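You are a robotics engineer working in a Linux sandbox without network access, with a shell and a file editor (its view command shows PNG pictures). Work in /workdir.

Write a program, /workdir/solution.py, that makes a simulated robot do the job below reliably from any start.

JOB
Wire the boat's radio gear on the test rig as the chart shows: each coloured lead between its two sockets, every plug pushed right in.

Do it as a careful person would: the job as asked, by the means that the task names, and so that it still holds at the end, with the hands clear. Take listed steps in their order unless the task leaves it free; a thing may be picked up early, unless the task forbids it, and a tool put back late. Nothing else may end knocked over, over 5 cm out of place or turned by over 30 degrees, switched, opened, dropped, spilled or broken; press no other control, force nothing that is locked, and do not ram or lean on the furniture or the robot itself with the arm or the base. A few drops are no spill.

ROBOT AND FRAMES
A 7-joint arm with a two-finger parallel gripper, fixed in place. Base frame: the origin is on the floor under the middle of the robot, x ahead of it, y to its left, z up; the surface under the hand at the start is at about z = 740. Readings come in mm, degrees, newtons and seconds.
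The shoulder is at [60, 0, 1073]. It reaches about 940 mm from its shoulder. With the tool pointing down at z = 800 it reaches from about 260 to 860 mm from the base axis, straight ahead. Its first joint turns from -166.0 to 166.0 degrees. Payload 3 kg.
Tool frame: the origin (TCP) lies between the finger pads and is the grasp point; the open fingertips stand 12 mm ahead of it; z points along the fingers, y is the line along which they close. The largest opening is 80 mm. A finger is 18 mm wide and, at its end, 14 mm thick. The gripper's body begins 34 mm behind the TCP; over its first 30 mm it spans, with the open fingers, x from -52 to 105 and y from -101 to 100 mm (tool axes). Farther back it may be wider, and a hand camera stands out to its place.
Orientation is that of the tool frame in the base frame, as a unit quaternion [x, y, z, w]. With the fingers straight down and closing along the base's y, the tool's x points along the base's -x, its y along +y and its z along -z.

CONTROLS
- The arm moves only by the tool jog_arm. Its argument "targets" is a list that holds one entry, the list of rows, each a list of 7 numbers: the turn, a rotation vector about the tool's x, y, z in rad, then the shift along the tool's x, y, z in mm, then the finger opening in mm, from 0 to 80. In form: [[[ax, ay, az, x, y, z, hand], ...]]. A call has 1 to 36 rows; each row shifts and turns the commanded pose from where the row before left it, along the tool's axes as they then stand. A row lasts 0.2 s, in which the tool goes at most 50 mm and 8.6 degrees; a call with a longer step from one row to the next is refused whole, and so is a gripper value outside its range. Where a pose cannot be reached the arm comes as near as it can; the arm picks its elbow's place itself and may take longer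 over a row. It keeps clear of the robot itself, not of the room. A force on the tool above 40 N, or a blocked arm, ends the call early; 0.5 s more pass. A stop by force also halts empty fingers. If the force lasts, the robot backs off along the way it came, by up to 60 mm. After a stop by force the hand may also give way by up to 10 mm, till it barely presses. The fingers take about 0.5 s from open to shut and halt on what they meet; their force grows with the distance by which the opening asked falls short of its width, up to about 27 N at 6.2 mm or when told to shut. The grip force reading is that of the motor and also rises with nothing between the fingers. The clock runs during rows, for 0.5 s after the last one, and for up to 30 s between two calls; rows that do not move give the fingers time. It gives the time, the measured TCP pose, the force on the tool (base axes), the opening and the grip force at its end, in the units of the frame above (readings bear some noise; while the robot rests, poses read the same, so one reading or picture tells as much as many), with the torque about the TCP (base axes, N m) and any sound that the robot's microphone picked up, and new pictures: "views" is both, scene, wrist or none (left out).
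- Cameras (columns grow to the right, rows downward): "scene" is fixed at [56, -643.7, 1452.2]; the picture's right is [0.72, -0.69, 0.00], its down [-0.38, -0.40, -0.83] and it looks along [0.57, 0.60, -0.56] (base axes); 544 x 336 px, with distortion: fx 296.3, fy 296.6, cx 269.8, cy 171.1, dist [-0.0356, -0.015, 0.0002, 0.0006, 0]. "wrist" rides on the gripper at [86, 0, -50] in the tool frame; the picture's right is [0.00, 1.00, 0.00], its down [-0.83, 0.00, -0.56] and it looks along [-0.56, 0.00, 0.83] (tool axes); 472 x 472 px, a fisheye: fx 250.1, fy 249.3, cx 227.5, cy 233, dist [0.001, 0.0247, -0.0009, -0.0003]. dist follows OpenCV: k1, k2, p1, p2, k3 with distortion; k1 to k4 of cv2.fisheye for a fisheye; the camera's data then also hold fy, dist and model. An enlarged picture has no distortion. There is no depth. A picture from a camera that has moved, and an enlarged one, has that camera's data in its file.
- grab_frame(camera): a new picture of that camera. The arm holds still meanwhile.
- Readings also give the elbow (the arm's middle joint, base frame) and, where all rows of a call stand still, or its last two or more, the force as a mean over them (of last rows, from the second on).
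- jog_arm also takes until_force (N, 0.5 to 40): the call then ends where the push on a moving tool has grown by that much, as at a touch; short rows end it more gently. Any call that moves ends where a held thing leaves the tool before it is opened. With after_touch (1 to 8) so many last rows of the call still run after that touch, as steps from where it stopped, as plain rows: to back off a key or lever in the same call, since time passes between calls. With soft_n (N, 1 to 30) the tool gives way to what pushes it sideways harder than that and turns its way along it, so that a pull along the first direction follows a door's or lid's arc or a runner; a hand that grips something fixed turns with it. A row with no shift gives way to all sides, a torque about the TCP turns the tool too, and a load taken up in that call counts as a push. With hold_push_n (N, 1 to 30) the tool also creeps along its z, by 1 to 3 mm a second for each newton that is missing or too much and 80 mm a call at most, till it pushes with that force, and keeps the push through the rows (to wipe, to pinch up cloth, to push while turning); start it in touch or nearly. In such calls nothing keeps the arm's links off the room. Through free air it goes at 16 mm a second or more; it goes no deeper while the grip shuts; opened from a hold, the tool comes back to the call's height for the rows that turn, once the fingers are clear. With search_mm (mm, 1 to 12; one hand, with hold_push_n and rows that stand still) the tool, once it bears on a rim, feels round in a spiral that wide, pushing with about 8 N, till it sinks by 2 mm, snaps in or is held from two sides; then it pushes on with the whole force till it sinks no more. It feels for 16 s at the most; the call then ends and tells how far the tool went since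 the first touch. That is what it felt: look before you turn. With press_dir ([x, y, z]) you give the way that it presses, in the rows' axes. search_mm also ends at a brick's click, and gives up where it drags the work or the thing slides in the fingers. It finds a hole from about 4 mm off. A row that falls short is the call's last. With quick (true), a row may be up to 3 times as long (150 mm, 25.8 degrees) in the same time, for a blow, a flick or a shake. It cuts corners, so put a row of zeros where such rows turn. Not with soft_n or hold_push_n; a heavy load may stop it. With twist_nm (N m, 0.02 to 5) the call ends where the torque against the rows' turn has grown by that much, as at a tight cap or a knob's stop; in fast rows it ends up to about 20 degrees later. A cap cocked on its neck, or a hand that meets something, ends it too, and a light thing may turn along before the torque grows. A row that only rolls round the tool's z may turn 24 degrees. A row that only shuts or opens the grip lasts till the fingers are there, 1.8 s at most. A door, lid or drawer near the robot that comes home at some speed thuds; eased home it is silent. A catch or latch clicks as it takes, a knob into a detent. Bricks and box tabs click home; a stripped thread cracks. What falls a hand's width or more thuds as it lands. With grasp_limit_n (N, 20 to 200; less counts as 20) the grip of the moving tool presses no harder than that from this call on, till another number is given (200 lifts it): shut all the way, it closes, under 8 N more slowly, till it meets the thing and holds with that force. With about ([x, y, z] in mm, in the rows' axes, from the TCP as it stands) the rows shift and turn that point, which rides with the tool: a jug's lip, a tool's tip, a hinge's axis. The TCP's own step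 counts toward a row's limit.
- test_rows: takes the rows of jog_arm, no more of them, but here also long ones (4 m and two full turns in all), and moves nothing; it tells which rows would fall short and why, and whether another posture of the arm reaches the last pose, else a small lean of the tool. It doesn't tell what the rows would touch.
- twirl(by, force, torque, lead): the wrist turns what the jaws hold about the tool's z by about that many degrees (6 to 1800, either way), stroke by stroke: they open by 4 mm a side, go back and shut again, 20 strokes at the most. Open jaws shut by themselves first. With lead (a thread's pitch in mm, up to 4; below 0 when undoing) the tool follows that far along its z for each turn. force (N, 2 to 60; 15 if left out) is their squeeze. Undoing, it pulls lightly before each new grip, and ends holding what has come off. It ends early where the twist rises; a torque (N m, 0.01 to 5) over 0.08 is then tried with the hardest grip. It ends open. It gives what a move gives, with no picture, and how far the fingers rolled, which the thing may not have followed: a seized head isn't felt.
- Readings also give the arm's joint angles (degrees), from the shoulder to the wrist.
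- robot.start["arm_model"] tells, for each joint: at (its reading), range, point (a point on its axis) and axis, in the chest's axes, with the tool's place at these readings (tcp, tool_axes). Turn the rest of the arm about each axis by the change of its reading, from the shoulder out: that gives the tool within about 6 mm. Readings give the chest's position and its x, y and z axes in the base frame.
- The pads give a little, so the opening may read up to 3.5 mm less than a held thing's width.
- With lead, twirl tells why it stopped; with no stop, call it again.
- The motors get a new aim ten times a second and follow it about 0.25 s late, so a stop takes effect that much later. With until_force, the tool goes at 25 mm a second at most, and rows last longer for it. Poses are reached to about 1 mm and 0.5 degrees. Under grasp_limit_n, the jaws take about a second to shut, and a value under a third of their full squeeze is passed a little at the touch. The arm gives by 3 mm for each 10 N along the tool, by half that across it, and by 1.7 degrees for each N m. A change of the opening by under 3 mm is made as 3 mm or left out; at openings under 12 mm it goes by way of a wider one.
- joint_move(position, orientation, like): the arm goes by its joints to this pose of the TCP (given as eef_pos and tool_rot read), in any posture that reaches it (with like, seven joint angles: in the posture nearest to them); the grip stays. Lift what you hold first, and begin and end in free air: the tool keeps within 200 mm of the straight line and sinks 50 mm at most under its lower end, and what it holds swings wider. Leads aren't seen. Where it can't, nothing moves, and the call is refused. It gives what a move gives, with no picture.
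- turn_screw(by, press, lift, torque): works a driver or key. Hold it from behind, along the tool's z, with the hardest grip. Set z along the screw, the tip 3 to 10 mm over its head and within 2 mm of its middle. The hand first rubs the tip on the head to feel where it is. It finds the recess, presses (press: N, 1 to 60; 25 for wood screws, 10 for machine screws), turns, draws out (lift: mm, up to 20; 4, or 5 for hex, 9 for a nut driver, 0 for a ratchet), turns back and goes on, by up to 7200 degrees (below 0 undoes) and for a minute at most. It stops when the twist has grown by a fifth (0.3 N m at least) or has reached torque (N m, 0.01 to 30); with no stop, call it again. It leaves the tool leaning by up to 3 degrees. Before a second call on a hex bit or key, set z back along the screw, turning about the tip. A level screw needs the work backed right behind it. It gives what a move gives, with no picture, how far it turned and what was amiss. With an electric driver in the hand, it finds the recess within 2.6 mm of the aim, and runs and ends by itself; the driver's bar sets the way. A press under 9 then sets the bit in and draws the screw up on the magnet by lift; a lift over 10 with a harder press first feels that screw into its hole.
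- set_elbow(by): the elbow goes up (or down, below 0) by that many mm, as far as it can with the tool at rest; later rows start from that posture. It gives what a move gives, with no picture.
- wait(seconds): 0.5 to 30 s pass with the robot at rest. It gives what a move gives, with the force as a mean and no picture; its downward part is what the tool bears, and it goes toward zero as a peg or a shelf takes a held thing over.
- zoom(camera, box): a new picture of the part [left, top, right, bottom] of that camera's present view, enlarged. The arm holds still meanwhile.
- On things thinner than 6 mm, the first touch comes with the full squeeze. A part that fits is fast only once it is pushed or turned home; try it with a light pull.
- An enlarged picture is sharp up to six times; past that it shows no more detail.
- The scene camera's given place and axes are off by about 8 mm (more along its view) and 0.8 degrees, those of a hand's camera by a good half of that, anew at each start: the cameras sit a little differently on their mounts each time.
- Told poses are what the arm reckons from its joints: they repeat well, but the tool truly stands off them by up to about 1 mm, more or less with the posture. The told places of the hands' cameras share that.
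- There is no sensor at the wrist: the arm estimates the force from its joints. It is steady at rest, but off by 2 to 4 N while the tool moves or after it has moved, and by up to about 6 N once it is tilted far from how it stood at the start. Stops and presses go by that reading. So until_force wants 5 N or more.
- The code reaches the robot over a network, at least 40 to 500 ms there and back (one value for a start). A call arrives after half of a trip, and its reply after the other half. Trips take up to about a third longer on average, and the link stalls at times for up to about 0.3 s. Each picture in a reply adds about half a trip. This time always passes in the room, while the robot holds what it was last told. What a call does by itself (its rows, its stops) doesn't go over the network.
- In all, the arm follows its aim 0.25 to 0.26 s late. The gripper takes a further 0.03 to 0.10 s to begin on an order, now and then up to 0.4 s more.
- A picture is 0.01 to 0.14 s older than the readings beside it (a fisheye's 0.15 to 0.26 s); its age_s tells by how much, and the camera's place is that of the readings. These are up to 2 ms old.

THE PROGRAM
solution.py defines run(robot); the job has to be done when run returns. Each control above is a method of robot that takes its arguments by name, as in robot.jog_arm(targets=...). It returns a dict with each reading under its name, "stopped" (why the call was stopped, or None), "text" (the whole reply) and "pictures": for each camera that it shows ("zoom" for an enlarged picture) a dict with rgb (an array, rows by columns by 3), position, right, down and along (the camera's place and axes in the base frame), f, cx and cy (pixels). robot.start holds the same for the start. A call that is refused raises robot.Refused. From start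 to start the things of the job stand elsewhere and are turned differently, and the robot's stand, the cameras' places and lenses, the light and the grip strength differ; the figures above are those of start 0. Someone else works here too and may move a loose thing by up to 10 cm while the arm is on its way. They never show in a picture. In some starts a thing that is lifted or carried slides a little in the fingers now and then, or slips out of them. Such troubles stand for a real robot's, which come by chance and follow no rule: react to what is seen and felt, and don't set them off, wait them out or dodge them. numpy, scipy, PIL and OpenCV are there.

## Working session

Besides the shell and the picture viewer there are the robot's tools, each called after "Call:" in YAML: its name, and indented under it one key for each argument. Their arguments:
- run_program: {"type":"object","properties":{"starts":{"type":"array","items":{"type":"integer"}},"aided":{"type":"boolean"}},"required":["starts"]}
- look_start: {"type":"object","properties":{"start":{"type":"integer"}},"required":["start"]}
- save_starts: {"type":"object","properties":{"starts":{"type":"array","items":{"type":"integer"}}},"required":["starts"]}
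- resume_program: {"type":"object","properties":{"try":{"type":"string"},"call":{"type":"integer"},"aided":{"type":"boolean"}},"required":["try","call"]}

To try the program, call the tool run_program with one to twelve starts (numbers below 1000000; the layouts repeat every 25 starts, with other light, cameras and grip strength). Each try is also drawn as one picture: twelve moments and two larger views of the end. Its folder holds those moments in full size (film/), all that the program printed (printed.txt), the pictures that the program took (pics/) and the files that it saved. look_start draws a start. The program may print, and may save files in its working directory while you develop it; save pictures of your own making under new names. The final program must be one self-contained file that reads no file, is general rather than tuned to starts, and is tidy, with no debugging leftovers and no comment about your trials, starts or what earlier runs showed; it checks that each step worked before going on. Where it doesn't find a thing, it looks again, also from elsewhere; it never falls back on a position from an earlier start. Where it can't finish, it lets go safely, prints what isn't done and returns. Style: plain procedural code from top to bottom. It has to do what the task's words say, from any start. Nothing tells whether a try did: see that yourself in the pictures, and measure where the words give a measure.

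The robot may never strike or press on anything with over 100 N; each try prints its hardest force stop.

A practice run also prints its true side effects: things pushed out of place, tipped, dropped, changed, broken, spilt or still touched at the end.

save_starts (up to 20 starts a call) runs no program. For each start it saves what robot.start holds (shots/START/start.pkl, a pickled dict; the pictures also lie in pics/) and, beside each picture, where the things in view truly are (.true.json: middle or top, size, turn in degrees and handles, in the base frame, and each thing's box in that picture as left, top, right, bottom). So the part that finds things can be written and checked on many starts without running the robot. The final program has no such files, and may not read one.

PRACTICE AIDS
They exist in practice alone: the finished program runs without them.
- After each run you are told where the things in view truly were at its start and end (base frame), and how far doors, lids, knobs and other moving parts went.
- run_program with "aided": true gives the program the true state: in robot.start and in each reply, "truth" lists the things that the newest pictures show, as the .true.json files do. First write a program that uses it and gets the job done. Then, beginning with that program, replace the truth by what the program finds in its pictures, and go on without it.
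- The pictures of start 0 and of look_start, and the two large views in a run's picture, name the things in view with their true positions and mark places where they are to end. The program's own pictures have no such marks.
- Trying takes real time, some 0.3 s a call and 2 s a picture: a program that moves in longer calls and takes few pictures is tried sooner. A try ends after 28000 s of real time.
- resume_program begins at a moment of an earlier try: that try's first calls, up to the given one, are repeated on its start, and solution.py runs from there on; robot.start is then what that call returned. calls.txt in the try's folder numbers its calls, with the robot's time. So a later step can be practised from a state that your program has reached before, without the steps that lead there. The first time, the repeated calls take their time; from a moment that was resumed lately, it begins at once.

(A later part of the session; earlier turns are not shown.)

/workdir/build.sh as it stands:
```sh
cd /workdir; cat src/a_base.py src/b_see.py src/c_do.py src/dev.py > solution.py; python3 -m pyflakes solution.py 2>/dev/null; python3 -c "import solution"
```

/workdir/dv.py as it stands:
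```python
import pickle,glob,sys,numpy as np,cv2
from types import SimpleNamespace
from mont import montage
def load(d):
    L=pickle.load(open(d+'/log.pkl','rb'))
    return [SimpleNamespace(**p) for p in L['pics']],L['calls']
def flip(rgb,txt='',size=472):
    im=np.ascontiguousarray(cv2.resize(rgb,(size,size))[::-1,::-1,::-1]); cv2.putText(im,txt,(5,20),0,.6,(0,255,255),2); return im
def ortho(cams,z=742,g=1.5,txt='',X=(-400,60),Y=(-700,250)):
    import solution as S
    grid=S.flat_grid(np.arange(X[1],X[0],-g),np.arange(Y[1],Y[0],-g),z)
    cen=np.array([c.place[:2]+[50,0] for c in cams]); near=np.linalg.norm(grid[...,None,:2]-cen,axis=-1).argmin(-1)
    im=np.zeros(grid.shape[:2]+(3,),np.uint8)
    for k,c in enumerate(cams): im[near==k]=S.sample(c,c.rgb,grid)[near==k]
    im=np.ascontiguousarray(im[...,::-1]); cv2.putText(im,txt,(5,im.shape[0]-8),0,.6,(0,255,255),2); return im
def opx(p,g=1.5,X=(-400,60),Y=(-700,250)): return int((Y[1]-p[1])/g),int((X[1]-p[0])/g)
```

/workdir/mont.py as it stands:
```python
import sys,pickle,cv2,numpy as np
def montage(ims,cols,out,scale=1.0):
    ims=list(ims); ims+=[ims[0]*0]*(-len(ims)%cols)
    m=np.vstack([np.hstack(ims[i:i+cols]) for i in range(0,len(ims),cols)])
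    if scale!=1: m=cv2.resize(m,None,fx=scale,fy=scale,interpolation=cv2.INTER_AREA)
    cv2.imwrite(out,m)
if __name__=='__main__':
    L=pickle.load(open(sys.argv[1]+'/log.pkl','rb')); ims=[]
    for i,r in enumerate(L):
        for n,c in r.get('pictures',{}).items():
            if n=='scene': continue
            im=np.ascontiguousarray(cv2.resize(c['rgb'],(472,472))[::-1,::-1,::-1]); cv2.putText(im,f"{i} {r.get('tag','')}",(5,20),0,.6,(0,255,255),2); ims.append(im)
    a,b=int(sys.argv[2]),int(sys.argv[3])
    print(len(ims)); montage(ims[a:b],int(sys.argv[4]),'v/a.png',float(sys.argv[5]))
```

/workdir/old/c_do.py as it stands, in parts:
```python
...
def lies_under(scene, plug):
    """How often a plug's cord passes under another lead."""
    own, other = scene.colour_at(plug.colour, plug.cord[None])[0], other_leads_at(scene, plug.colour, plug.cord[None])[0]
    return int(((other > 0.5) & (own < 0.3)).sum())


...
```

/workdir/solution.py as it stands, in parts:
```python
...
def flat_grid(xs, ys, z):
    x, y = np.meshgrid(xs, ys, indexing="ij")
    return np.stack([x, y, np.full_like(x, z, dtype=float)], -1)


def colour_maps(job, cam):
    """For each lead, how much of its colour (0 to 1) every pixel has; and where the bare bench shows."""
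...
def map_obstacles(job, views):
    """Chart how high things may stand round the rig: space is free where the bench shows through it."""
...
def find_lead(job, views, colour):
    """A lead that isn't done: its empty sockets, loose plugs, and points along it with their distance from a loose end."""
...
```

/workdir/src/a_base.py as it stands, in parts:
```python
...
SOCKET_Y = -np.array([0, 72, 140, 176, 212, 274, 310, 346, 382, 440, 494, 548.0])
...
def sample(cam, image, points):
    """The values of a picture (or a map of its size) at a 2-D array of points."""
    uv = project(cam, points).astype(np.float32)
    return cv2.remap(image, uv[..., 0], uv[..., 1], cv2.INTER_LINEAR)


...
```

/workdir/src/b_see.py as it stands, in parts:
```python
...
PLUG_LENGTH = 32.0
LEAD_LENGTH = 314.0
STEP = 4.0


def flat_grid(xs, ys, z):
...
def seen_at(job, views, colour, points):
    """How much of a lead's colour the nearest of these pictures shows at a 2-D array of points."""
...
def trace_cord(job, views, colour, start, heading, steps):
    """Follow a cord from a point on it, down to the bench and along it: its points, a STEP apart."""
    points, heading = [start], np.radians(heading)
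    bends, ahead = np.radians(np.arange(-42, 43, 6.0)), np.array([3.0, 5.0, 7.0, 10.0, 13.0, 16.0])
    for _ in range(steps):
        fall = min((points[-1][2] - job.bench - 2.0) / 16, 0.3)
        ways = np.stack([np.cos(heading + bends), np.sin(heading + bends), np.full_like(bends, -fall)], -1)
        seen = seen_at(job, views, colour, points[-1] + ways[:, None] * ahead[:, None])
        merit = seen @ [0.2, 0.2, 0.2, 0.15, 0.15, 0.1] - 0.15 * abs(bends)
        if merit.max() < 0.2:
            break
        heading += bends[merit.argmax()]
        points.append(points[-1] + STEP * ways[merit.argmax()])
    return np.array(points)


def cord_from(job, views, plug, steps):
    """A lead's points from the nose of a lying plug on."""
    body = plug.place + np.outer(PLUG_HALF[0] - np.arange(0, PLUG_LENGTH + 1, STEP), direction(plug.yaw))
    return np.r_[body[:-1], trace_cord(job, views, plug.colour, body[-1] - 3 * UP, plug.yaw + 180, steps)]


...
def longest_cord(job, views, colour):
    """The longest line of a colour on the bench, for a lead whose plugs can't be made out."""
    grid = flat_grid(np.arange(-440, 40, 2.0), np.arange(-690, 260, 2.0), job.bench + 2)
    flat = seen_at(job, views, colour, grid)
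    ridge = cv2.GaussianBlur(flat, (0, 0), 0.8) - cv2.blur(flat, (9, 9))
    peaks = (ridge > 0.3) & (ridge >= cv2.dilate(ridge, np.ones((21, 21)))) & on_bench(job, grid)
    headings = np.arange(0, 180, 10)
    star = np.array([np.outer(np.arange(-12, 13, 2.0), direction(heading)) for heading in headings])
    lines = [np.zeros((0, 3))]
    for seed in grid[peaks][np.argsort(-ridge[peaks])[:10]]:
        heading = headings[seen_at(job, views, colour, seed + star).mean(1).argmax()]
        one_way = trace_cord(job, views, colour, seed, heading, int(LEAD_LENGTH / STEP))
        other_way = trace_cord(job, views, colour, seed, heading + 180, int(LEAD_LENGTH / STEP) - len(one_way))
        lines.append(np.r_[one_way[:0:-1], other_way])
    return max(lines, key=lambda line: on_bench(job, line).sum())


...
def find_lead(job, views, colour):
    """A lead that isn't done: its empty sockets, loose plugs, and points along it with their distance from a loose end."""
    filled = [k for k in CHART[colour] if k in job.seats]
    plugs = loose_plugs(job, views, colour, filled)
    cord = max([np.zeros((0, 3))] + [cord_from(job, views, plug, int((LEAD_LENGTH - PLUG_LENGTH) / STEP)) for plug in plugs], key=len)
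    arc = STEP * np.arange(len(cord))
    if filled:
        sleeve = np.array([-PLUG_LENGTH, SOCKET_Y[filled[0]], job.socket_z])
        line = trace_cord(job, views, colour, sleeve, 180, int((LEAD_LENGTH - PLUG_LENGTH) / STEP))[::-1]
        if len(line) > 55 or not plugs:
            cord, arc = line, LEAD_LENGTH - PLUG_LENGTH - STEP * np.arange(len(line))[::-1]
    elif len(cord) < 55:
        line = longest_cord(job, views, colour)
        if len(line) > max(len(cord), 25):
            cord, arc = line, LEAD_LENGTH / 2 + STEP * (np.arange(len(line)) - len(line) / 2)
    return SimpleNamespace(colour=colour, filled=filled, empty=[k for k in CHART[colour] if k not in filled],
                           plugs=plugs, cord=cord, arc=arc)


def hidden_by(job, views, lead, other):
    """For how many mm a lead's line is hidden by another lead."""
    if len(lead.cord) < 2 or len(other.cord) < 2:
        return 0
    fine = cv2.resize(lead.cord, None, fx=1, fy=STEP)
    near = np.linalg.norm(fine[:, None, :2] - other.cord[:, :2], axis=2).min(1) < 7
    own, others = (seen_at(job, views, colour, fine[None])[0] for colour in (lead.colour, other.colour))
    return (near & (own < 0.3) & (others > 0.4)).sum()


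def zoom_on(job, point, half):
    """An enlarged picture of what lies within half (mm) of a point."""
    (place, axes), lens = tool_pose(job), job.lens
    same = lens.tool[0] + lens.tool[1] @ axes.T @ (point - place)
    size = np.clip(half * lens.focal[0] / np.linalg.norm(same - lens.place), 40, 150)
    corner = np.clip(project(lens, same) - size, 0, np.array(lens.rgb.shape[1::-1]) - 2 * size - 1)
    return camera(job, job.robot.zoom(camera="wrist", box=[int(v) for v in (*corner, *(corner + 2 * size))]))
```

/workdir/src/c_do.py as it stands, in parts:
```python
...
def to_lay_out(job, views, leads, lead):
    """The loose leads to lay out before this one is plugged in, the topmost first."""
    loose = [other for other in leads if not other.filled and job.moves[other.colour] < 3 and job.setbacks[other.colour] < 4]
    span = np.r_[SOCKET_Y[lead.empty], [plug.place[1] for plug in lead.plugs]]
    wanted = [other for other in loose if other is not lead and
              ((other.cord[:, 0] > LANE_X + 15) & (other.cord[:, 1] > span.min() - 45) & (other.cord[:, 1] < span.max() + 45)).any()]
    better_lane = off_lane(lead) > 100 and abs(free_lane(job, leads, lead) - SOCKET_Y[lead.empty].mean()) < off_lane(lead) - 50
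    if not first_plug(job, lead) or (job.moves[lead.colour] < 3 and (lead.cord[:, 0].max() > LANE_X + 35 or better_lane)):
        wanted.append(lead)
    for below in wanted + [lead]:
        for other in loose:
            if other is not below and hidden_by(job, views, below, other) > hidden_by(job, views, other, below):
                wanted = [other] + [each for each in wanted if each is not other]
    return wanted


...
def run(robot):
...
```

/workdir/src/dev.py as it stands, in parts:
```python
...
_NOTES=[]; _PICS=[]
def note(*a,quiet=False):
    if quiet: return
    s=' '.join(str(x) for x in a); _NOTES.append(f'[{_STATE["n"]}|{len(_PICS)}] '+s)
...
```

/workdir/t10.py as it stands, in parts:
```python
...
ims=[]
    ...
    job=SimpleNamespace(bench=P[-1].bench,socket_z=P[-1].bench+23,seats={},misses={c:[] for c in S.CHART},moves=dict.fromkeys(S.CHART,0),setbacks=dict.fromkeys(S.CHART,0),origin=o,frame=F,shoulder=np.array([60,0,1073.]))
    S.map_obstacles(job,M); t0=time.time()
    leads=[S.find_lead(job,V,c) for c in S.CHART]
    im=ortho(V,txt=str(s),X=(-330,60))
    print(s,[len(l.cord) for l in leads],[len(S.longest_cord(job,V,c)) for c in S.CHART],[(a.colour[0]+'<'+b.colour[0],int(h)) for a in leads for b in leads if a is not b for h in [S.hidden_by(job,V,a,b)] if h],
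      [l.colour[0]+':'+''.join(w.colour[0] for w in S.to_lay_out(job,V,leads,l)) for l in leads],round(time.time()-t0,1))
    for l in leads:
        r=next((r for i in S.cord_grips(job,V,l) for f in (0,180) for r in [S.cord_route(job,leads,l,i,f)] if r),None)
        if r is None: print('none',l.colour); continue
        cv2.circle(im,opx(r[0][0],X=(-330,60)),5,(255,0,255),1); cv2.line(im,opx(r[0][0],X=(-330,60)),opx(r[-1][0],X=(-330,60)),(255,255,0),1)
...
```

View /workdir/v/a.png

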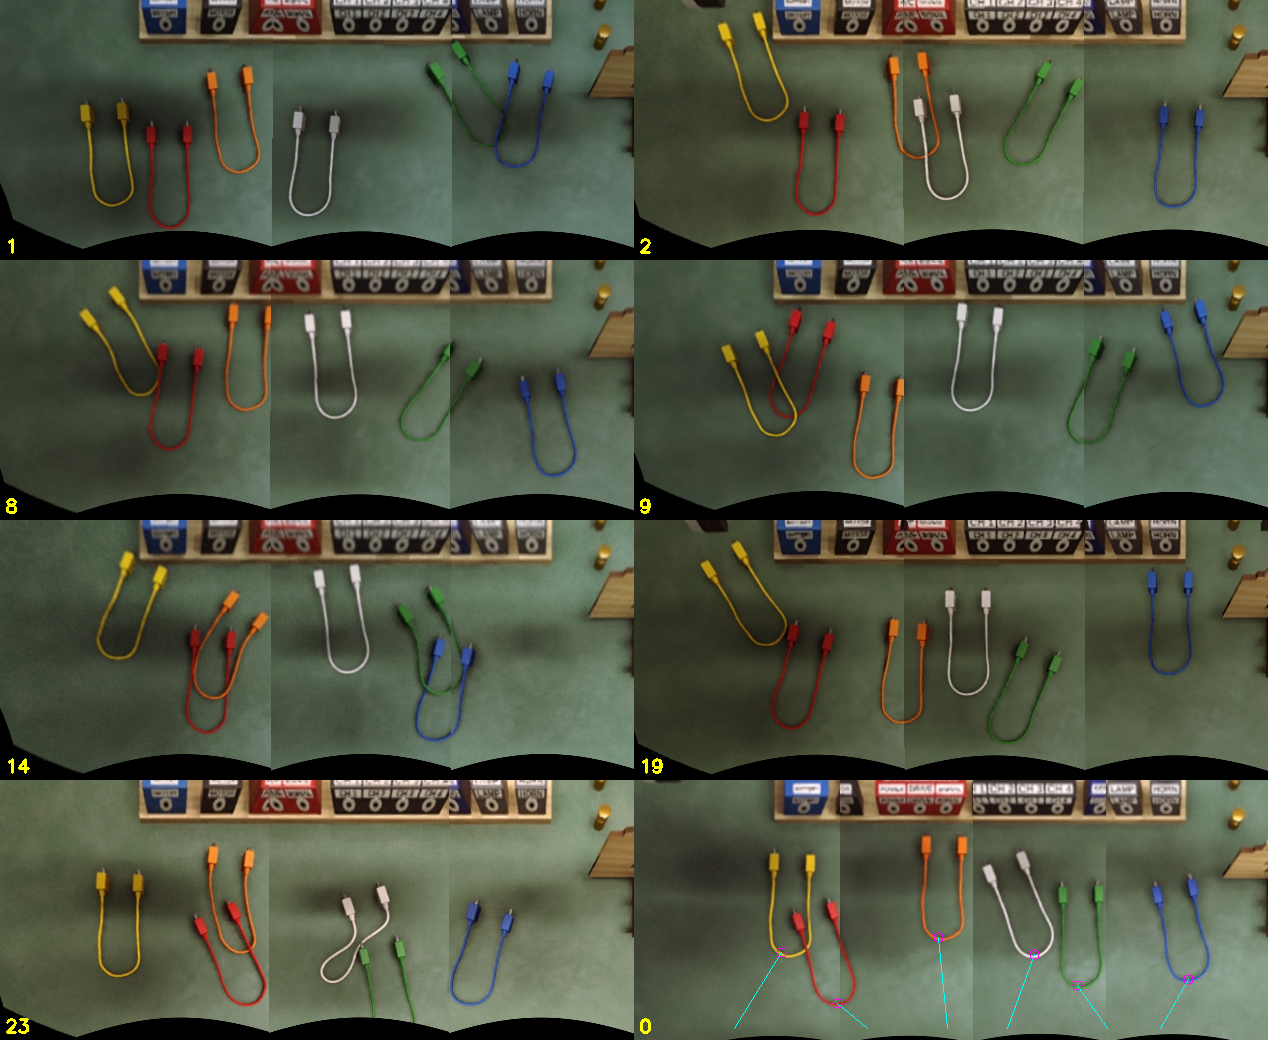

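```bash
cd /workdir && python3 - <<'E'
s=open('src/b_see.py').read()
s=s.replace('''    points, heading = [start], np.radians(heading)
''','''    points, heading, hidden = [start], np.radians(heading), 0
''')
s=s.replace('''        if merit.max() < 0.2:
            break
        heading += bends[merit.argmax()]
        points.append(points[-1] + STEP * ways[merit.argmax()])
    return np.array(points)
''','''        heading += bends[merit.argmax()]
        points.append(points[-1] + STEP * ways[merit.argmax()])
        hidden = hidden + 1 if merit.max() < 0.2 else 0
        if hidden > 6:
            break
    return np.array(points[:len(points) - hidden])
''')
a=s.index('def hidden_by(job'); b=s.index('def zoom_on(job')
s=s[:a]+'''def lies_under(job, views, lead, other):
    """True if, where two leads' lines meet, it is the other lead's colour that shows."""
    if len(lead.cord) < 2 or len(other.cord) < 2:
        return False
    a, b = (cv2.resize(each.cord, None, fx=1, fy=STEP) for each in (lead, other))
    i, j = np.nonzero(np.linalg.norm(a[:, None, :2] - b[:, :2], axis=2) < 1.5)
    if not len(i):
        return False
    own, others = (seen_at(job, views, each.colour, ((a[i] + b[j]) / 2)[None]).mean() for each in (lead, other))
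    note("cross", lead.colour, other.colour, len(i), round(own, 2), round(others, 2), quiet=own > others)
    return others > own


'''+s[b:]
open('src/b_see.py','w').write(s)
s=open('src/c_do.py').read()
s=s.replace("hidden_by(job, views, below, other) > hidden_by(job, views, other, below)","lies_under(job, views, below, other)")
open('src/c_do.py','w').write(s)
s=open('t10.py').read()
s=s.replace("for h in [S.hidden_by(job,V,a,b)] if h]","for h in [S.lies_under(job,V,a,b)] if h],[n[6:] for n in S._NOTES],S._NOTES.clear()").replace("        if r is None: print('none',l.colour); continue","        for p in l.cord: cv2.circle(im,opx(p,X=(-330,60)),0,(0,0,0),1)\n        if r is None: continue")
s=s.replace(",\n      [l.colour[0]+':'+''.join(w.colour[0] for w in S.to_lay_out(job,V,leads,l)) for l in leads]","").replace("t0=time.time()","t0=time.time(); S._NOTES.clear()")
open('t10.py','w').write(s)
E
sh build.sh; python3 t10.py
```

```text
1 [79, 79, 79, 79, 79, 79] [78, 79, 78, 79, 79, 79] [('g<b', 1)] ['cross green blue 19 0.0 0.98'] None 2.7
2 [79, 79, 79, 79, 79, 79] [79, 78, 79, 79, 79, 79] [('o<w', 1)] ['cross orange white 7 0.0 1.0'] None 2.6
8 [79, 47, 79, 79, 79, 79] [79, 47, 79, 79, 78, 79] [] [] None 2.6
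9 [79, 79, 79, 79, 79, 79] [79, 78, 79, 79, 79, 79] [('r<y', 1)] ['cross red yellow 17 0.0 0.87'] None 2.5
14 [79, 79, 79, 79, 79, 79] [79, 79, 79, 79, 79, 79] [('r<o', 1), ('b<g', 1)] ['cross red orange 13 0.0 1.0', 'cross blue green 9 0.0 0.52'] None 2.9
19 [79, 79, 79, 79, 79, 79] [79, 78, 79, 79, 79, 79] [] [] None 2.5
23 [79, 79, 79, 79, 79, 31] [79, 78, 78, 79, 79, 31] [('o<r', 1)] ['cross orange red 8 0.0 1.0'] None 2.4
0 [79, 79, 79, 79, 79, 79] [79, 79, 78, 79, 78, 78] [('y<r', 1)] ['cross yellow red 8 0.0 0.07'] None 3.7
```

```bash
cd /workdir && python3 - <<'E'
from dv import *
import solution as S
P,C=load('runs/006_start8'); V=P[-4:-1]
job=SimpleNamespace(bench=P[-1].bench,socket_z=P[-1].bench+23,seats={}); S.map_obstacles(job,P[-4:])
l=S.find_lead(job,V,'yellow'); X=(-190,-10);Y=(-80,120);g=.4
im=ortho(V,X=X,Y=Y,g=g)
grid=S.flat_grid(np.arange(X[1],X[0],-g),np.arange(Y[1],Y[0],-g),742)
ms=[np.dstack([S.seen_at(job,V,c,grid)*255]*3).astype(np.uint8) for c in ('yellow','orange')]
for p in l.cord: cv2.circle(im,opx(p,g,X,Y),1,(255,0,0),1)
montage([im]+ms,3,'v/a.png',1)
E
```

```text
(no output)
```

View /workdir/v/a.png

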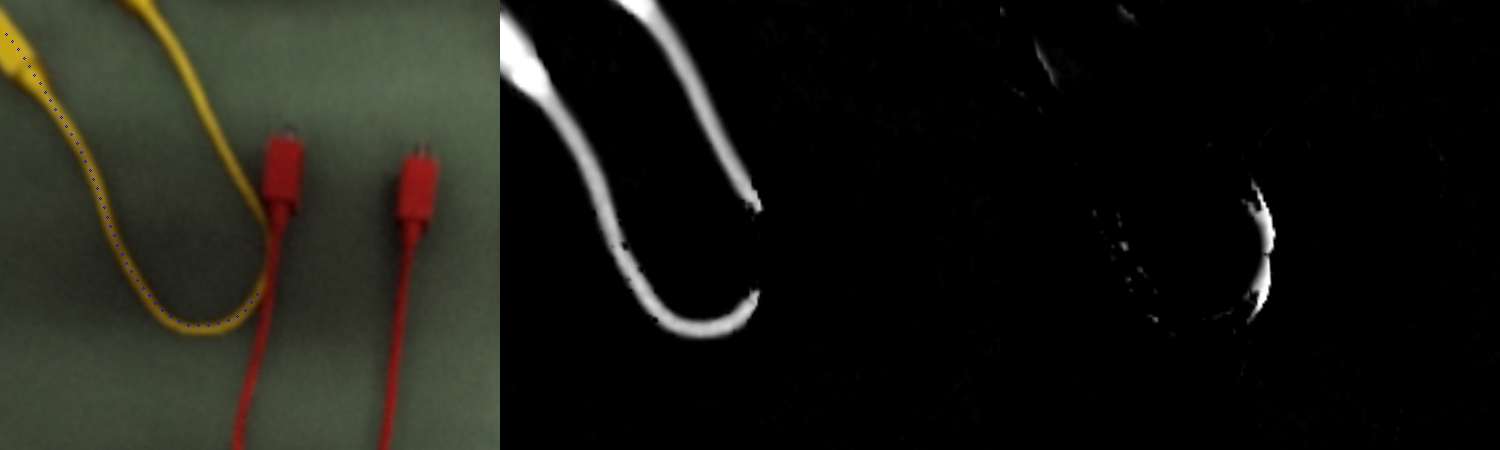

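```bash
cd /workdir && python3 - <<'E'
s=open('src/b_see.py').read()
s=s.replace('''    cord = max([np.zeros((0, 3))] + [cord_from(job, views, plug, int((LEAD_LENGTH - PLUG_LENGTH) / STEP)) for plug in plugs], key=len)
    arc = STEP * np.arange(len(cord))
    if filled:
        sleeve = np.array([-PLUG_LENGTH, SOCKET_Y[filled[0]], job.socket_z])
        line = trace_cord(job, views, colour, sleeve, 180, int((LEAD_LENGTH - PLUG_LENGTH) / STEP))[::-1]
''','''    steps = int((LEAD_LENGTH - PLUG_LENGTH) / STEP)
    lines = sorted((cord_from(job, views, plug, steps) for plug in plugs), key=len, reverse=True) + [NO_LINE] * 2
    rest = lines[1][:int(LEAD_LENGTH / STEP) + 1 - len(lines[0])][::-1]
    cord = np.r_[lines[0], rest]
    arc = np.r_[STEP * np.arange(len(lines[0])), LEAD_LENGTH - STEP * np.arange(len(rest))[::-1]]
    if filled:
        sleeve = np.array([-PLUG_LENGTH, SOCKET_Y[filled[0]], job.socket_z])
        line = trace_cord(job, views, colour, sleeve, 180, steps)[::-1]
''')
s=s.replace("lines = [np.zeros((0, 3))]","lines = [NO_LINE]").replace("STEP = 4.0\n","STEP = 4.0\nNO_LINE = np.zeros((0, 3))\n")
a=s.index('def lies_under(job'); b=s.index('def zoom_on(job')
s=s[:a]+'''def lies_under(job, views, lead, other):
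    """True if, where two leads' lines meet, it is the other lead's colour that shows."""
    a, b = (cv2.resize(each.cord, None, fx=1, fy=STEP) for each in (lead, other))
    i, j = np.nonzero(np.linalg.norm(a[:, None, :2] - b[:, :2], axis=2) < 1.5)
    if not len(i):
        return False
    cam = min(views, key=lambda cam: np.linalg.norm(cam.place - a[i[0]]))
    light = np.log(cam.rgb.astype(np.float32) + 6.0)
    tint = light - light.mean(2, keepdims=True)
    shown = sample(cam, tint, ((a[i] + b[j]) / 2)[None])[0].mean(0)
    own, others = (np.linalg.norm(np.median(sample(cam, tint, line[None])[0], 0) - shown) for line in (a, b))
    note("cross", lead.colour, other.colour, len(i), round(own, 2), round(others, 2), quiet=own < others)
    return others < own


'''+s[b:]
open('src/b_see.py','w').write(s)
s=open('src/c_do.py').read()
s=s.replace("[np.zeros((0, 3))]","[NO_LINE]")
open('src/c_do.py','w').write(s)
E
sh build.sh; python3 t10.py
cat > rv.py <<'E'
# montage of the surveys of a run:  python3 rv.py run_dir first last cols
from dv import *
P,C=load(sys.argv[1]); ims=[];run=[]
for c in P[8:]:
    if c.fisheye is not None and c.place[2]>980 and -250<c.place[0]<-190 and abs(c.axes[2,2]+.91)<.02:
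        run.append(c)
        if len(run)==4: ims.append(ortho(run,txt=str(c.n),X=(-370,30),g=2)); run=[]
a,b=int(sys.argv[2]),int(sys.argv[3]); print(len(ims))
montage(ims[a:b],int(sys.argv[4]) if len(sys.argv)>4 else 3,'v/a.png',1)
E
```

```text
1 [79, 79, 79, 79, 79, 79] [78, 79, 78, 79, 79, 79] [('g<b', 1)] ['cross green blue 19 0.97 0.03'] None 2.8
2 [79, 79, 79, 79, 79, 79] [79, 78, 79, 79, 79, 79] [('o<w', 1)] ['cross orange white 7 0.92 0.04'] None 2.5
8 [79, 73, 79, 79, 79, 79] [79, 47, 79, 79, 78, 79] [] [] None 2.1
9 [79, 79, 79, 79, 79, 79] [79, 78, 79, 79, 79, 79] [('r<y', 1)] ['cross red yellow 17 0.93 0.22'] None 2.7
14 [79, 79, 79, 79, 79, 79] [79, 79, 79, 79, 79, 79] [('r<o', 1), ('b<g', 1)] ['cross red orange 13 0.78 0.53', 'cross blue green 9 0.71 0.27'] None 3.2
19 [79, 79, 79, 79, 79, 79] [79, 78, 79, 79, 79, 79] [] [] None 1.9
23 [79, 79, 79, 79, 79, 31] [79, 78, 78, 79, 79, 31] [('o<r', 1)] ['cross orange red 8 0.65 0.08'] None 2.0
0 [79, 79, 79, 79, 79, 79] [79, 79, 78, 79, 78, 78] [('y<r', 1)] ['cross yellow red 8 0.72 0.5'] None 2.6
```

Call:
run_program:
  starts: [14,0]

```text
start 14: the program ran to its end; ended at 1027 s after 409 calls; force stops 1, the hardest at 40 N; side effects: none; picture: runs/010_start14/film.png
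truly, at the start (base frame, mm): red lead middle [537.0, 307.0, 743.0]; red plug middle [622.0, 328.0, 746.0], turned -94.0 degrees; red plug middle [619.0, 276.0, 746.0], turned -94.0 degrees; yellow lead middle [646.0, 435.0, 743.0]; yellow plug middle [733.0, 426.0, 746.0], turned -114.0 degrees; yellow plug middle [713.0, 378.0, 746.0], turned -113.0 degrees; white lead middle [628.0, 100.0, 743.0]; white plug middle [707.0, 138.0, 746.0], turned -81.0 degrees; white plug middle [715.0, 86.0, 746.0], turned -81.0 degrees; orange lead middle [589.0, 294.0, 744.0]; orange plug middle [677.0, 275.0, 746.0], turned -126.0 degrees; orange plug middle [647.0, 233.0, 746.0], turned -126.0 degrees; blue lead middle [522.0, -41.0, 743.0]; blue plug middle [609.0, -35.0, 746.0], turned -103.0 degrees; blue plug middle [597.0, -86.0, 746.0], turned -103.0 degrees; green lead middle [595.0, -40.0, 744.0]
truly, at the end (base frame, mm): red lead middle [655.0, 297.0, 751.0]; red plug middle [732.0, 368.0, 763.0], turned -90.0 degrees; red plug middle [732.0, 228.0, 763.0], turned -90.0 degrees; yellow lead middle [651.0, 243.0, 752.0]; yellow plug middle [731.0, 192.0, 764.0], turned -90.0 degrees; white lead middle [651.0, 106.0, 752.0]; white plug middle [732.0, 156.0, 763.0], turned -90.0 degrees; white plug middle [732.0, 58.0, 763.0], turned -90.0 degrees; orange lead middle [659.0, 10.0, 756.0]; orange plug middle [732.0, 94.0, 763.0], turned -90.0 degrees; orange plug middle [732.0, -72.0, 763.0], turned -90.0 degrees; blue lead middle [657.0, -53.0, 751.0]; blue plug middle [732.0, 22.0, 763.0], turned -90.0 degrees; blue plug middle [732.0, -126.0, 763.0], turned -90.0 degrees; green lead middle [659.0, -94.0, 755.0]; green plug middle [732.0, -14.0, 762.0], turned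 -90.0 degrees
setbacks 3 moves 9

start 0: the program ran to its end; ended at 1028 s after 391 calls; force stops 0; side effects: none; picture: runs/010_start0/film.png
truly, at the start (base frame, mm): red lead middle [519.0, 374.0, 743.0]; red plug middle [590.0, 424.0, 747.0], turned -72.0 degrees; red plug middle [606.0, 374.0, 746.0], turned -72.0 degrees; yellow lead middle [591.0, 435.0, 743.0]; yellow plug middle [676.0, 459.0, 746.0], turned -92.0 degrees; yellow plug middle [674.0, 407.0, 746.0], turned -92.0 degrees; white lead middle [591.0, 78.0, 743.0]; white plug middle [659.0, 133.0, 746.0], turned -68.0 degrees; white plug middle [679.0, 85.0, 746.0], turned -68.0 degrees; orange lead middle [617.0, 207.0, 743.0]; orange plug middle [701.0, 232.0, 746.0], turned -91.0 degrees; orange plug middle [700.0, 180.0, 746.0], turned -91.0 degrees; blue lead middle [553.0, -159.0, 743.0]; blue plug middle [629.0, -117.0, 746.0], turned -78.0 degrees; blue plug middle [640.0, -168.0, 746.0], turned -78.0 degrees; green lead middle [546.0, -2.0, 743.0]
truly, at the end (base frame, mm): red lead middle [655.0, 348.0, 752.0]; red plug middle [732.0, 418.0, 763.0], turned -90.0 degrees; red plug middle [732.0, 278.0, 763.0], turned -90.0 degrees; yellow lead middle [651.0, 294.0, 753.0]; yellow plug middle [732.0, 242.0, 763.0], turned -90.0 degrees; white lead middle [651.0, 158.0, 752.0]; white plug middle [732.0, 206.0, 763.0], turned -90.0 degrees; white plug middle [732.0, 108.0, 763.0], turned -90.0 degrees; orange lead middle [659.0, 61.0, 754.0]; orange plug middle [732.0, 144.0, 763.0], turned -90.0 degrees; orange plug middle [731.0, -22.0, 764.0], turned -89.0 degrees; blue lead middle [656.0, -3.0, 752.0]; blue plug middle [732.0, 72.0, 763.0],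 turned -90.0 degrees; blue plug middle [732.0, -76.0, 763.0], turned -90.0 degrees; green lead middle [659.0, -48.0, 752.0]; green plug middle [731.0, 36.0, 764.0], turned -90.0 degrees
setbacks 1 moves 10
```

```bash
cd /workdir; cat > nt.sh <<'E'
# short notes of a run
grep -v -E "STOPPED.*(sank and bears|held from two)" $1/notes.txt | sed -e 's/the force on the tool changed by as much as was asked.*/force/; s/it sank and bears again, or is held from/ok/; s/  */ /g' | cut -c1-${2:-200}
E
sh nt.sh runs/010_start14 | grep -v -E "SCENE|close|cross" | cut -c1-110; python3 rv.py runs/010_start14 0 24 3
```

```text
[10|11] rig [742. 367.2 0. ] 0.07 762.4 mount [ 0.79 -1.93 2.87 0.44 0.16 -0.53] 45 0.23
[19|19] PLAN r3.0:oyr y4.2:ory w2.0:gw o6.9:gorwb b2.1:gb g2.4:gb
[21|20] cord green [-197. -419. 741.] 112 1.0 1.2
[23|20] STOPPED stopped in row 7: force
[24|20] pinch [ 0.6 -0.3 2.8] 2.4
[26|20] lay True 2.4 [-313. -540. 756.] 90
[34|24] PLAN r3.1:oyr y4.2:ory w1.0:w o5.9:orwb b1.0:b g2.6:bg
[36|25] cord white [-167. -268. 741.] 84 1.0 0.8
[39|25] pinch [-0.4 -0.4 0.5] 2.4
[41|25] lay True 2.4 [-313. -260. 756.] 90
[49|29] PLAN r3.1:oyr y4.2:ory w0.0: o4.9:orb b1.0:b g2.5:bg
[54|30] grip False [-0.1 0.2 0.3] 12.4 24.9 stretch 405 [ -0. -10. -0.]
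[56|30] push [ 0.1 -0.6 -0.5] snap 12.4 [7.5, -0.1, 0.0] ok t stretch 560
[60|31] gap 6 -0.3 [-0.2 0. 0. ] 0.63
[64|35] PLAN r3.1:oyr y4.2:ory w-10.0: o4.9:orb b1.1:b g2.5:bg
[69|36] grip False [-0.1 0.6 0. ] 12.4 25.3 stretch 450 [ 86. -10. 0.]
[71|36] push [ 0.3 -0.7 -0.3] snap 12.4 [7.6, 0.3, 0.3] ok t stretch 576
[75|37] gap 4 -0.2 [-0.3 0.2 0. ] 0.66
[79|41] PLAN r3.1:oyr y4.2:ory o4.9:orb b1.0:b g2.5:bg
[81|42] cord blue [-268. -394. 741.] 73 1.0 1.5
[84|42] pinch [-0.5 -0.7 0.4] 2.4
[86|42] lay True 2.4 [-313. -400. 756.] 90
[94|46] PLAN r3.1:oyr y4.2:ory o3.9:or b0.1: g1.6:g
[99|47] grip False [0.4 0.1 0.2] 12.4 24.5 stretch 399 [ -1. -10. 0.]
[101|47] push [ 0.3 -0.7 -1. ] snap 12.4 [7.5, 0.2, 0.3] ok t stretch 570
[105|48] gap 10 0.9 [-0.2 0.1 -0. ] 0.74
[109|52] PLAN r3.1:oyr y4.2:ory o3.9:or b-10.0: g1.5:g
[114|53] grip False [-0.2 -0.6 -0.1] 12.4 25.0 stretch 447 [ 83. -10. 0.]
[116|53] push [ 1.5 -0.9 -1.2] 12.4 [5.5, 0.5, 0.4] ok t stretch 557
[118|53] push [ 4. -0.8 -2.1] 12.4 [2.7, -0.1, 1.5] ok t stretch 557
[119|53] failed True 12.4
[122|53] SETBACK blue
[127|57] PLAN r3.1:oyr y4.2:ory o3.9:or b-10.0: g1.5:g
[132|58] grip False [0. 0.4 0.8] 12.4 24.8 stretch 445 [ 80. -10. 0.]
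[134|58] push [ 1.1 -0.8 -0.2] snap 12.4 [7.8, 0.2, -0.1] ok t stretch 558
[138|59] gap 7 0.1 [ 0.7 -0. 0. ] 0.73
[142|63] PLAN r3.1:oyr y4.2:ory o3.9:or g1.5:g
[144|64] cord green [-314. -537. 741.] 86 1.0 0.9
[146|64] STOPPED stopped in row 6: the force on the tool passed its limit at 40 N (the readings are from after
[147|64] pinch [-0. 0.3 0.6] 2.4
[149|64] lay True 2.4 [-313. -480. 756.] 90
[157|68] PLAN r3.1:oyr y4.2:ory o3.9:or g0.2:
[162|69] grip False [-0.4 0.3 -0.2] 12.4 25.0 stretch 400 [ 8. -10. 0.]
[164|69] push [-0.4 -0.9 -0.7] snap 12.4 [7.3, 0.0, 1.2] ok t stretch 557
[168|70] gap 8 1.4 [-1.1 0.3 0. ] 0.72
[172|70] push [ 0.5 0.1 -0.4] 12.4 [0.1, 0.0, 0.0] stretch 566
[176|71] gap 8 1.0 [-0.8 0.3 0. ] 0.72
[180|75] PLAN r3.1:oyr y4.2:ory o3.9:or g-10.0:
[185|76] grip False [0. 0.2 0.1] 12.4 24.9 stretch 447 [-83. -10. -0.]
[187|76] push [-1.6 -0.6 -0.3] snap 12.4 [7.4, -0.2, 0.2] ok t stretch 577
[191|77] gap 11 1.0 [-1.4 0.1 0. ] 0.74
[195|81] PLAN r3.0:oyr y4.2:ory o3.9:or
[197|82] cord orange [-203. -57. 741.] 62 1.0 0.6
[200|82] pinch [-0. -0.2 0.3] 2.4
[202|82] lay True 2.4 [-323. -360. 756.] 90
[210|86] PLAN r2.1:yr y3.2:ry o0.0:
[214|87] STOPPED stopped in row 5: force
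[214|87] grip False [ 0.6 -0. 9.6] 23.6 0.0 stretch 391 [-20. -10. 0.]
[216|87] SETBACK orange
[221|91] PLAN r2.1:yr y3.2:ry o1.0:o
[223|92] cord orange [-324. -351. 741.] 71 1.0 1.4
[226|92] pinch [ 0.2 -0.3 0.9] 2.4
[228|92] lay True 2.4 [-313. -370. 756.] 90
[236|96] PLAN r2.1:yr y3.2:ry o0.0:
[241|97] grip False [-0.1 0.3 0. ] 12.4 24.6 stretch 390 [ -5. -10. 0.]
[243|97] push [-0.3 -0.7 0.4] snap 12.4 [7.0, 0.0, 1.1] ok t stretch 564
[247|98] gap 5 0.9 [-0.4 0.3 0. ] 0.68
[251|102] PLAN r2.1:yr y3.2:ry o-10.0:
[256|103] grip False [0.8 0.3 0.5] 12.4 24.6 stretch 441 [-89. -10. 0.]
[258|103] push [-1.1 -0.6 -1.4] snap 12.4 [7.9, 0.0, 0.5] ok t stretch 561
[262|104] gap 9 0.8 [-0.9 0.3 -0. ] 0.68
[266|108] PLAN r2.1:yr y3.2:ry
[268|109] cord yellow [-142. 89. 741.] 60 1.0 1.6
[271|109] pinch [-0.2 0.4 0.5] 2.4
[273|109] lay True 2.4 [-313. -180. 756.] 90
[281|113] PLAN r1.1:r y1.4:r
[283|114] cord red [-256. -50. 741.] 72 1.0 0.7
[286|114] pinch [ 0.5 -0.2 0.5] 2.4
[288|114] lay True 2.4 [-313. -70. 756.] 90
[296|118] plugged 6 [-4. -0.2] 0.56
[298|119] gap 6 -1.6 [-0.5 0.1 0. ] 0.61
[298|119] PLAN r0.0: y0.4:
[303|120] grip False [-0.1 0.1 0.4] 12.4 25.4 stretch 468 [ 7. -10. 0.]
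[305|120] push [ 0.3 -0.7 -0.5] snap 12.4 [7.6, 0.1, 0.4] ok t stretch 595
[309|121] gap 2 0.1 [-1.4 -0.2 -0. ] 0.58
[313|125] plugged 6 [-4.2 -0.5] 0.59
[315|126] gap 6 -1.9 [-0.1 0.5 0. ] 0.61
[315|126] PLAN r-10.0: y0.4:
[320|127] grip False [-0.7 0.2 -0.3] 12.4 24.8 stretch 523 [ 81. -10. 0.]
[322|127] push [-0.2 -0.7 -0.1] snap 12.4 [7.5, 0.3, -0.2] ok t stretch 653
[326|128] gap 0 -0.3 [-0.7 0.1 0. ] 0.7
[330|132] PLAN y0.4:
[335|133] grip False [ 0.1 0.3 -0.2] 12.4 25.2 stretch 438 [-15. -10. -0.]
[337|133] push [-1.2 -0.6 1.3] snap 12.4 [7.3, 0.1, -0.4] ok t stretch 621
[341|134] gap 1 0.4 [-0.1 -0.2 0. ] 0.78
[345|138] PLAN y-10.0:
[347|139] no pick False True False
[347|139] SETBACK yellow
[352|143] PLAN y-10.0:y
[354|144] cord yellow [-173. -135. 741.] -83 1.0 0.8
[357|144] pinch [0. 0.3 0.4] 2.4
[359|144] lay True 2.4 [-188. -58. 756.] -80
[367|148] plugged 6 [-5.1 0.1] 0.57
[369|149] gap 6 0.3 [-0.8 -0.2 0. ] 0.61
[369|149] PLAN y-10.0:
[374|150] grip False [ 0.1 0.7 -0.2] 12.4 25.0 stretch 498 [-80. -10. 0.]
[376|150] push [-2.1 -0.8 -0.9] snap 12.4 [8.2, -0.1, 1.0] ok t stretch 584
[380|151] gap 3 0.0 [ 0.6 0.2 -0. ] 0.78
[386|156] gap 0 -0.1 [-0.6 0.1 0. ] 0.7
[388|157] gap 1 0.2 [0.2 0.2 0. ] 0.78
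[390|158] gap 2 0.8 [-2.2 0.1 -0. ] 0.57
[392|159] gap 3 0.2 [ 0.3 0.3 -0. ] 0.78
[394|160] gap 4 -0.4 [-0.2 0.2 0. ] 0.66
[396|161] gap 5 0.6 [-0.6 0.1 0. ] 0.68
[398|162] gap 6 -0.1 [-1.1 0.3 0. ] 0.61
[400|163] gap 7 0.5 [0.4 0.3 0. ] 0.73
[402|164] gap 8 0.5 [-0.6 0.2 -0. ] 0.73
[404|165] gap 9 0.6 [-0.5 0.3 0. ] 0.68
[406|166] gap 10 0.5 [-0.6 0.3 0. ] 0.75
[408|167] gap 11 0.8 [-0.5 0.5 0. ] 0.75
25
```

View /workdir/v/a.png

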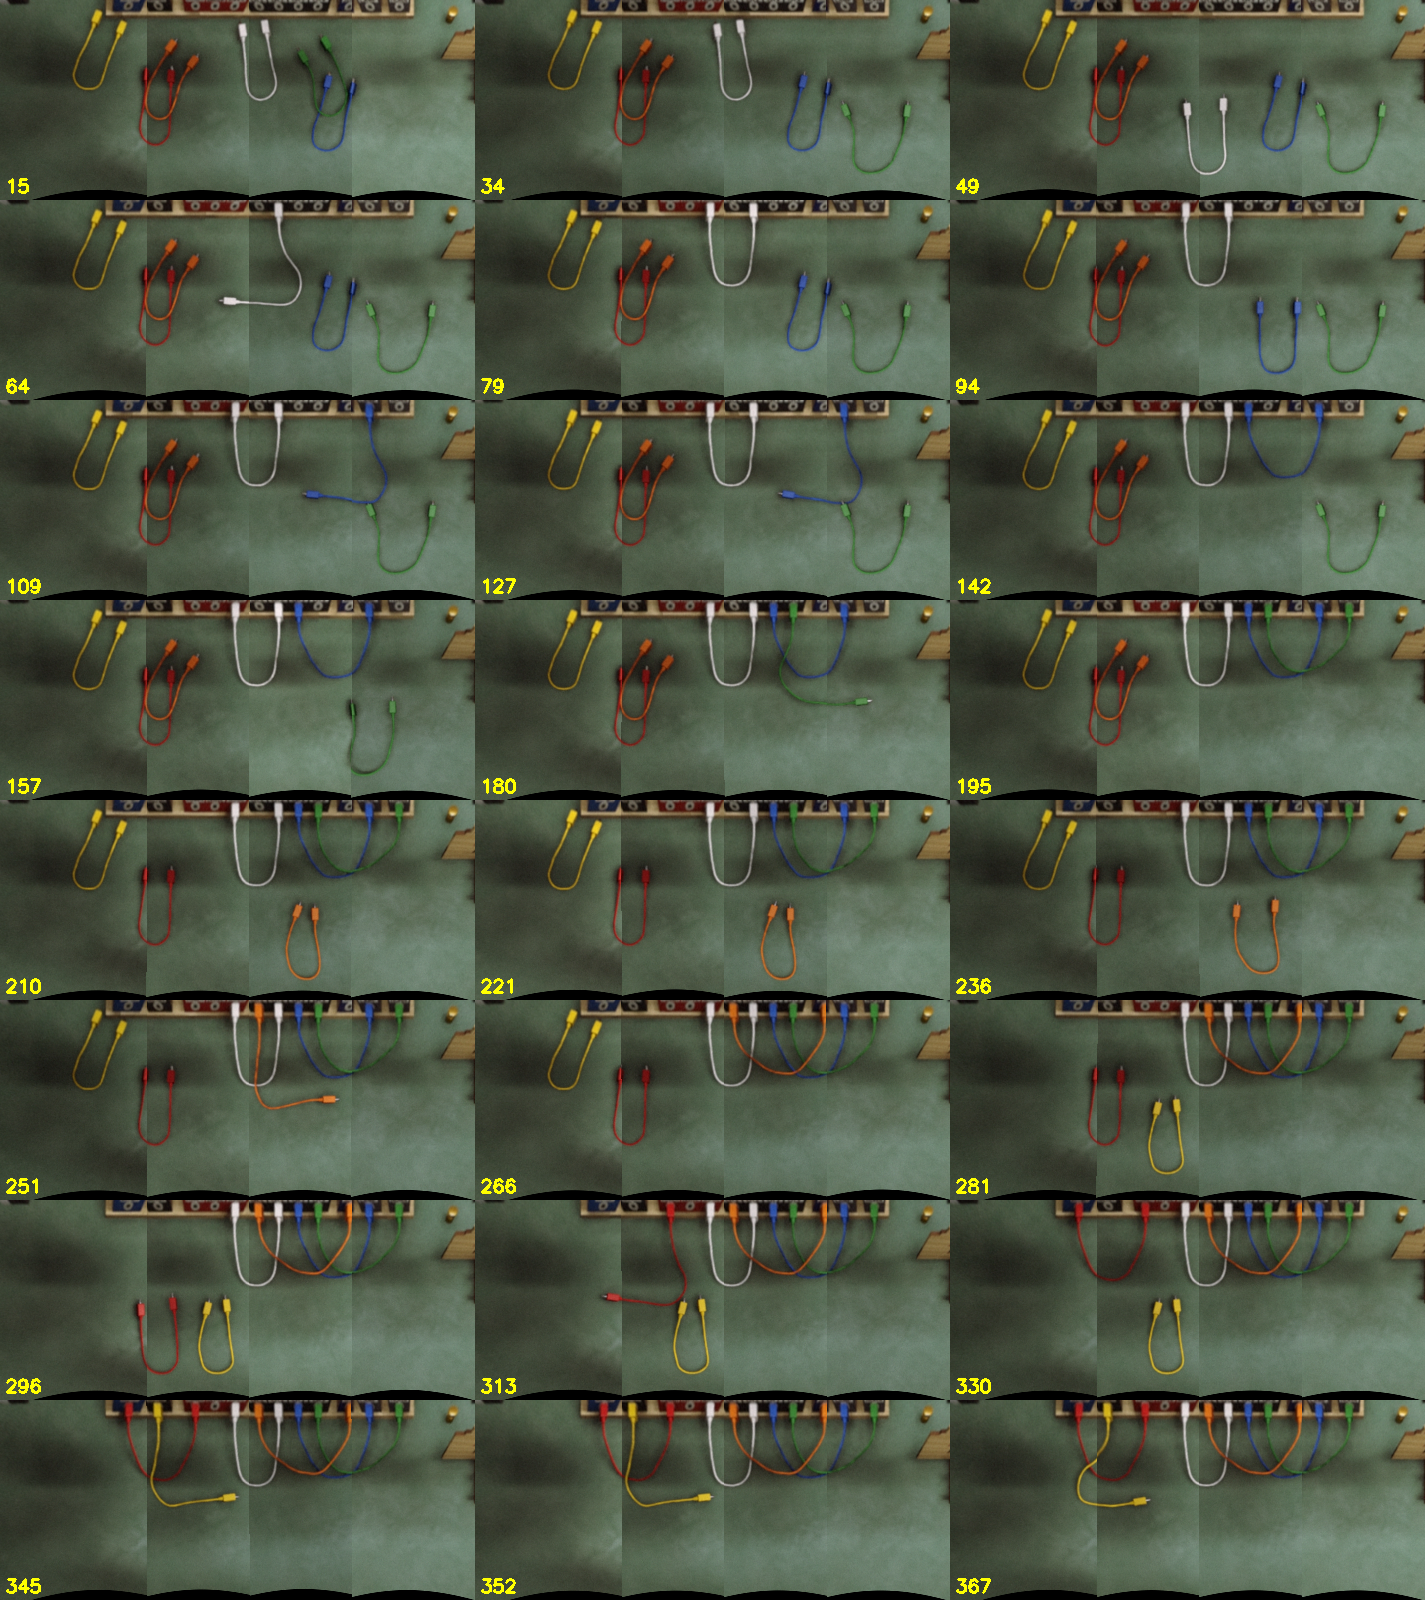

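```bash
cd /workdir && cat > an.py <<'E'
# anomalies of runs
import sys,re,numpy as np
for d in sys.argv[1:]:
    L=[re.sub(' +',' ',l.strip()) for l in open(d+'/notes.txt')]
    out=[];gaps=[]
    for i,l in enumerate(L):
        w=l.split(' ')
        if len(w)<2: out.append(l); continue
        k=w[1]
        if k=='gap': gaps.append(float(w[3]))
        bad=(k=='STOPPED' and 'sank' not in l and 'as much as was asked' not in l) or k in('no','failed','SETBACK','Traceback','plugged') or (k=='push' and 'snap' not in l) or (k=='gap' and not -1.2<float(w[3])<1.2) or (k=='lay' and 'False' in l) or not l.startswith('[')
        if k=='SETBACK' and L[i-1].split(' ')[1] in('grip','pinch','cord'): out.append(L[i-1][:75])
        if bad: out.append(l.replace('STOPPED stopped in ','')[:85])
    print('==',d,L[0][L[0].index('rig'):][:40],'| final gaps',gaps[-12:]); print('\n'.join('  '+o for o in out))
E
python3 an.py runs/010_start0; python3 - <<'E'
from dv import *
P,C=load('runs/010_start14')
for n in (143,144,145,146):
    k,kw,r=C[n]; print(n+1,k,len(kw.get('targets',[[]])[0]),{a:b for a,b in kw.items() if a!='targets'},r['time'],r['eef_pos'],r['contact_force'],r.get('joint angles'))
z=[r['eef_pos'][2] for k,kw,r in C if kw.get('until_force')==9]; print(z,[r['contact_force'][2] for k,kw,r in C if kw.get('until_force')==9])
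import collections
T=collections.Counter();t=0
for k,kw,r in C:
    key=(k,kw.get('until_force'),kw.get('views'),'hold' if 'hold_push_n' in kw else '')
    T[key]+=r['time']-t;t=r['time']
print({k:round(v) for k,v in T.items()})
E
```

```text
== runs/010_start0 rig [743.2 419.5 0. ] 0.07 763.9 mount [ | final gaps [0.4, -0.2, 0.5, 0.4, -1.4, 0.8, -1.1, 0.3, 0.4, 1.0, 0.9, 0.8]
  [327|129] push [ 4.1 1.5 -1.7] 12.4 [3.8, -0.2, 1.4] stretch 590
  [328|129] failed False 12.4
  [331|129] SETBACK white
  [347|135] gap 4 -1.9 [-0.4 0.1 0. ] 0.65
  [376|150] gap 4 -1.4 [-0.4 0.1 0. ] 0.66Traceback (most recent call last):
  File "<stdin>", line 4, in <module>
KeyError: 'time'
```

```bash
cd /workdir && cat > hues.py <<'E'
from dv import *
import solution as S
for d in sys.argv[1:]:
    P,C=load(d); V=[c for c in P[8:] if c.fisheye is not None and c.place[2]>960 and c.place[0]>-250][:4]
    job=SimpleNamespace(bench=P[-1].bench,socket_z=P[-1].bench+23,seats={}); S.map_obstacles(job,V)
    job.relief[:110]=job.bench
    out=[]
    for col in S.CHART:
        l=S.find_lead(job,V,col); H=[]
        for c in V:
            S.colour_maps(job,c); del c.maps; S.colour_maps(job,c)
            pts=l.cord[abs(l.cord[:,1]-c.place[1])<110]
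            if len(pts)==0: continue
            light=np.log(cv2.GaussianBlur(c.rgb.astype(np.float32),(0,0),.6)+6); t=np.dstack([light[...,0]-light[...,1],light[...,2]-light[...,1],light.max(2)])-job.bench_tint
            v=S.sample(c,t.astype(np.float32),pts[None])[0]; r=v[:,0]+.2*v[:,2]
            H.append(np.c_[np.degrees(np.arctan2(v[:,1],r)),np.hypot(r,v[:,1])])
        H=np.vstack(H) if H else np.zeros((1,2))
        out.append(f"{col[0]}{len(l.plugs)},{len(l.cord)} "+'/'.join(f'{x:.0f}' for x in np.percentile(H[:,0],[5,50,95]))+f' {np.median(H[:,1]):.1f}')
    print(d[5:],' | '.join(out))
E
python3 hues.py runs/006_* runs/008_start3 runs/010_*
```

```text
006_start1 r0,0 0/0/0 0.0 | y0,0 0/0/0 0.0 | w0,53 -6/10/67 0.3 | o0,0 0/0/0 0.0 | b2,79 96/99/105 0.8 | g2,79 -137/-131/80 0.6
006_start14 r0,0 0/0/0 0.0 | y0,0 0/0/0 0.0 | w0,56 -6/7/40 0.3 | o0,0 0/0/0 0.0 | b2,34 96/101/105 0.8 | g2,65 -142/-133/123 0.6
006_start19 r2,79 1/4/7 1.6 | y2,79 -75/-68/-62 1.0 | w2,79 40/42/44 0.4 | o2,79 -47/-36/-31 1.1 | b2,79 99/103/108 0.8 | g2,79 -132/-130/-126 0.7
006_start2 r2,79 1/4/6 1.6 | y2,79 -72/-66/-63 0.9 | w1,79 0/0/0 0.0 | o2,79 0/0/0 0.0 | b2,79 95/102/106 0.8 | g2,43 0/0/0 0.0
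006_start23 r2,79 0/3/5 1.5 | y2,79 -74/-69/-65 1.0 | w2,79 34/36/38 0.4 | o2,79 -45/-39/-33 1.0 | b2,65 0/105/111 0.7 | g0,31 -131/-130/-128 0.7
006_start7 r0,0 0/0/0 0.0 | y0,0 0/0/0 0.0 | w0,79 -5/10/50 0.4 | o0,0 0/0/0 0.0 | b2,79 92/101/107 0.8 | g2,72 -132/-131/-128 0.6
006_start8 r2,79 0/3/5 1.4 | y2,73 -73/-65/-63 1.0 | w2,79 33/37/39 0.3 | o2,79 -49/-31/-28 1.0 | b2,79 93/101/105 0.8 | g2,79 -132/-130/-128 0.6
006_start9 r0,0 0/0/0 0.0 | y0,0 0/0/0 0.0 | w0,79 -5/13/39 0.4 | o0,0 0/0/0 0.0 | b2,79 100/103/107 0.8 | g2,67 -132/-131/-128 0.7
008_start3 r2,79 -0/3/6 1.4 | y2,79 -74/-68/-64 1.0 | w2,79 33/34/36 0.4 | o2,79 -43/-36/-29 1.0 | b2,79 98/107/110 0.7 | g2,79 -131/-128/-125 0.6
010_start0 r2,79 0/3/6 1.3 | y2,79 -73/-66/-64 1.0 | w2,79 34/35/37 0.3 | o2,79 -46/-31/-24 0.9 | b2,79 97/104/106 0.7 | g2,79 -133/-130/-127 0.6
010_start14 r2,79 -13/3/6 1.3 | y2,79 -72/-65/-63 0.9 | w2,79 33/36/39 0.3 | o2,79 -39/-27/-18 1.0 | b2,79 95/101/105 0.8 | g2,79 -136/-132/-127 0.6
```

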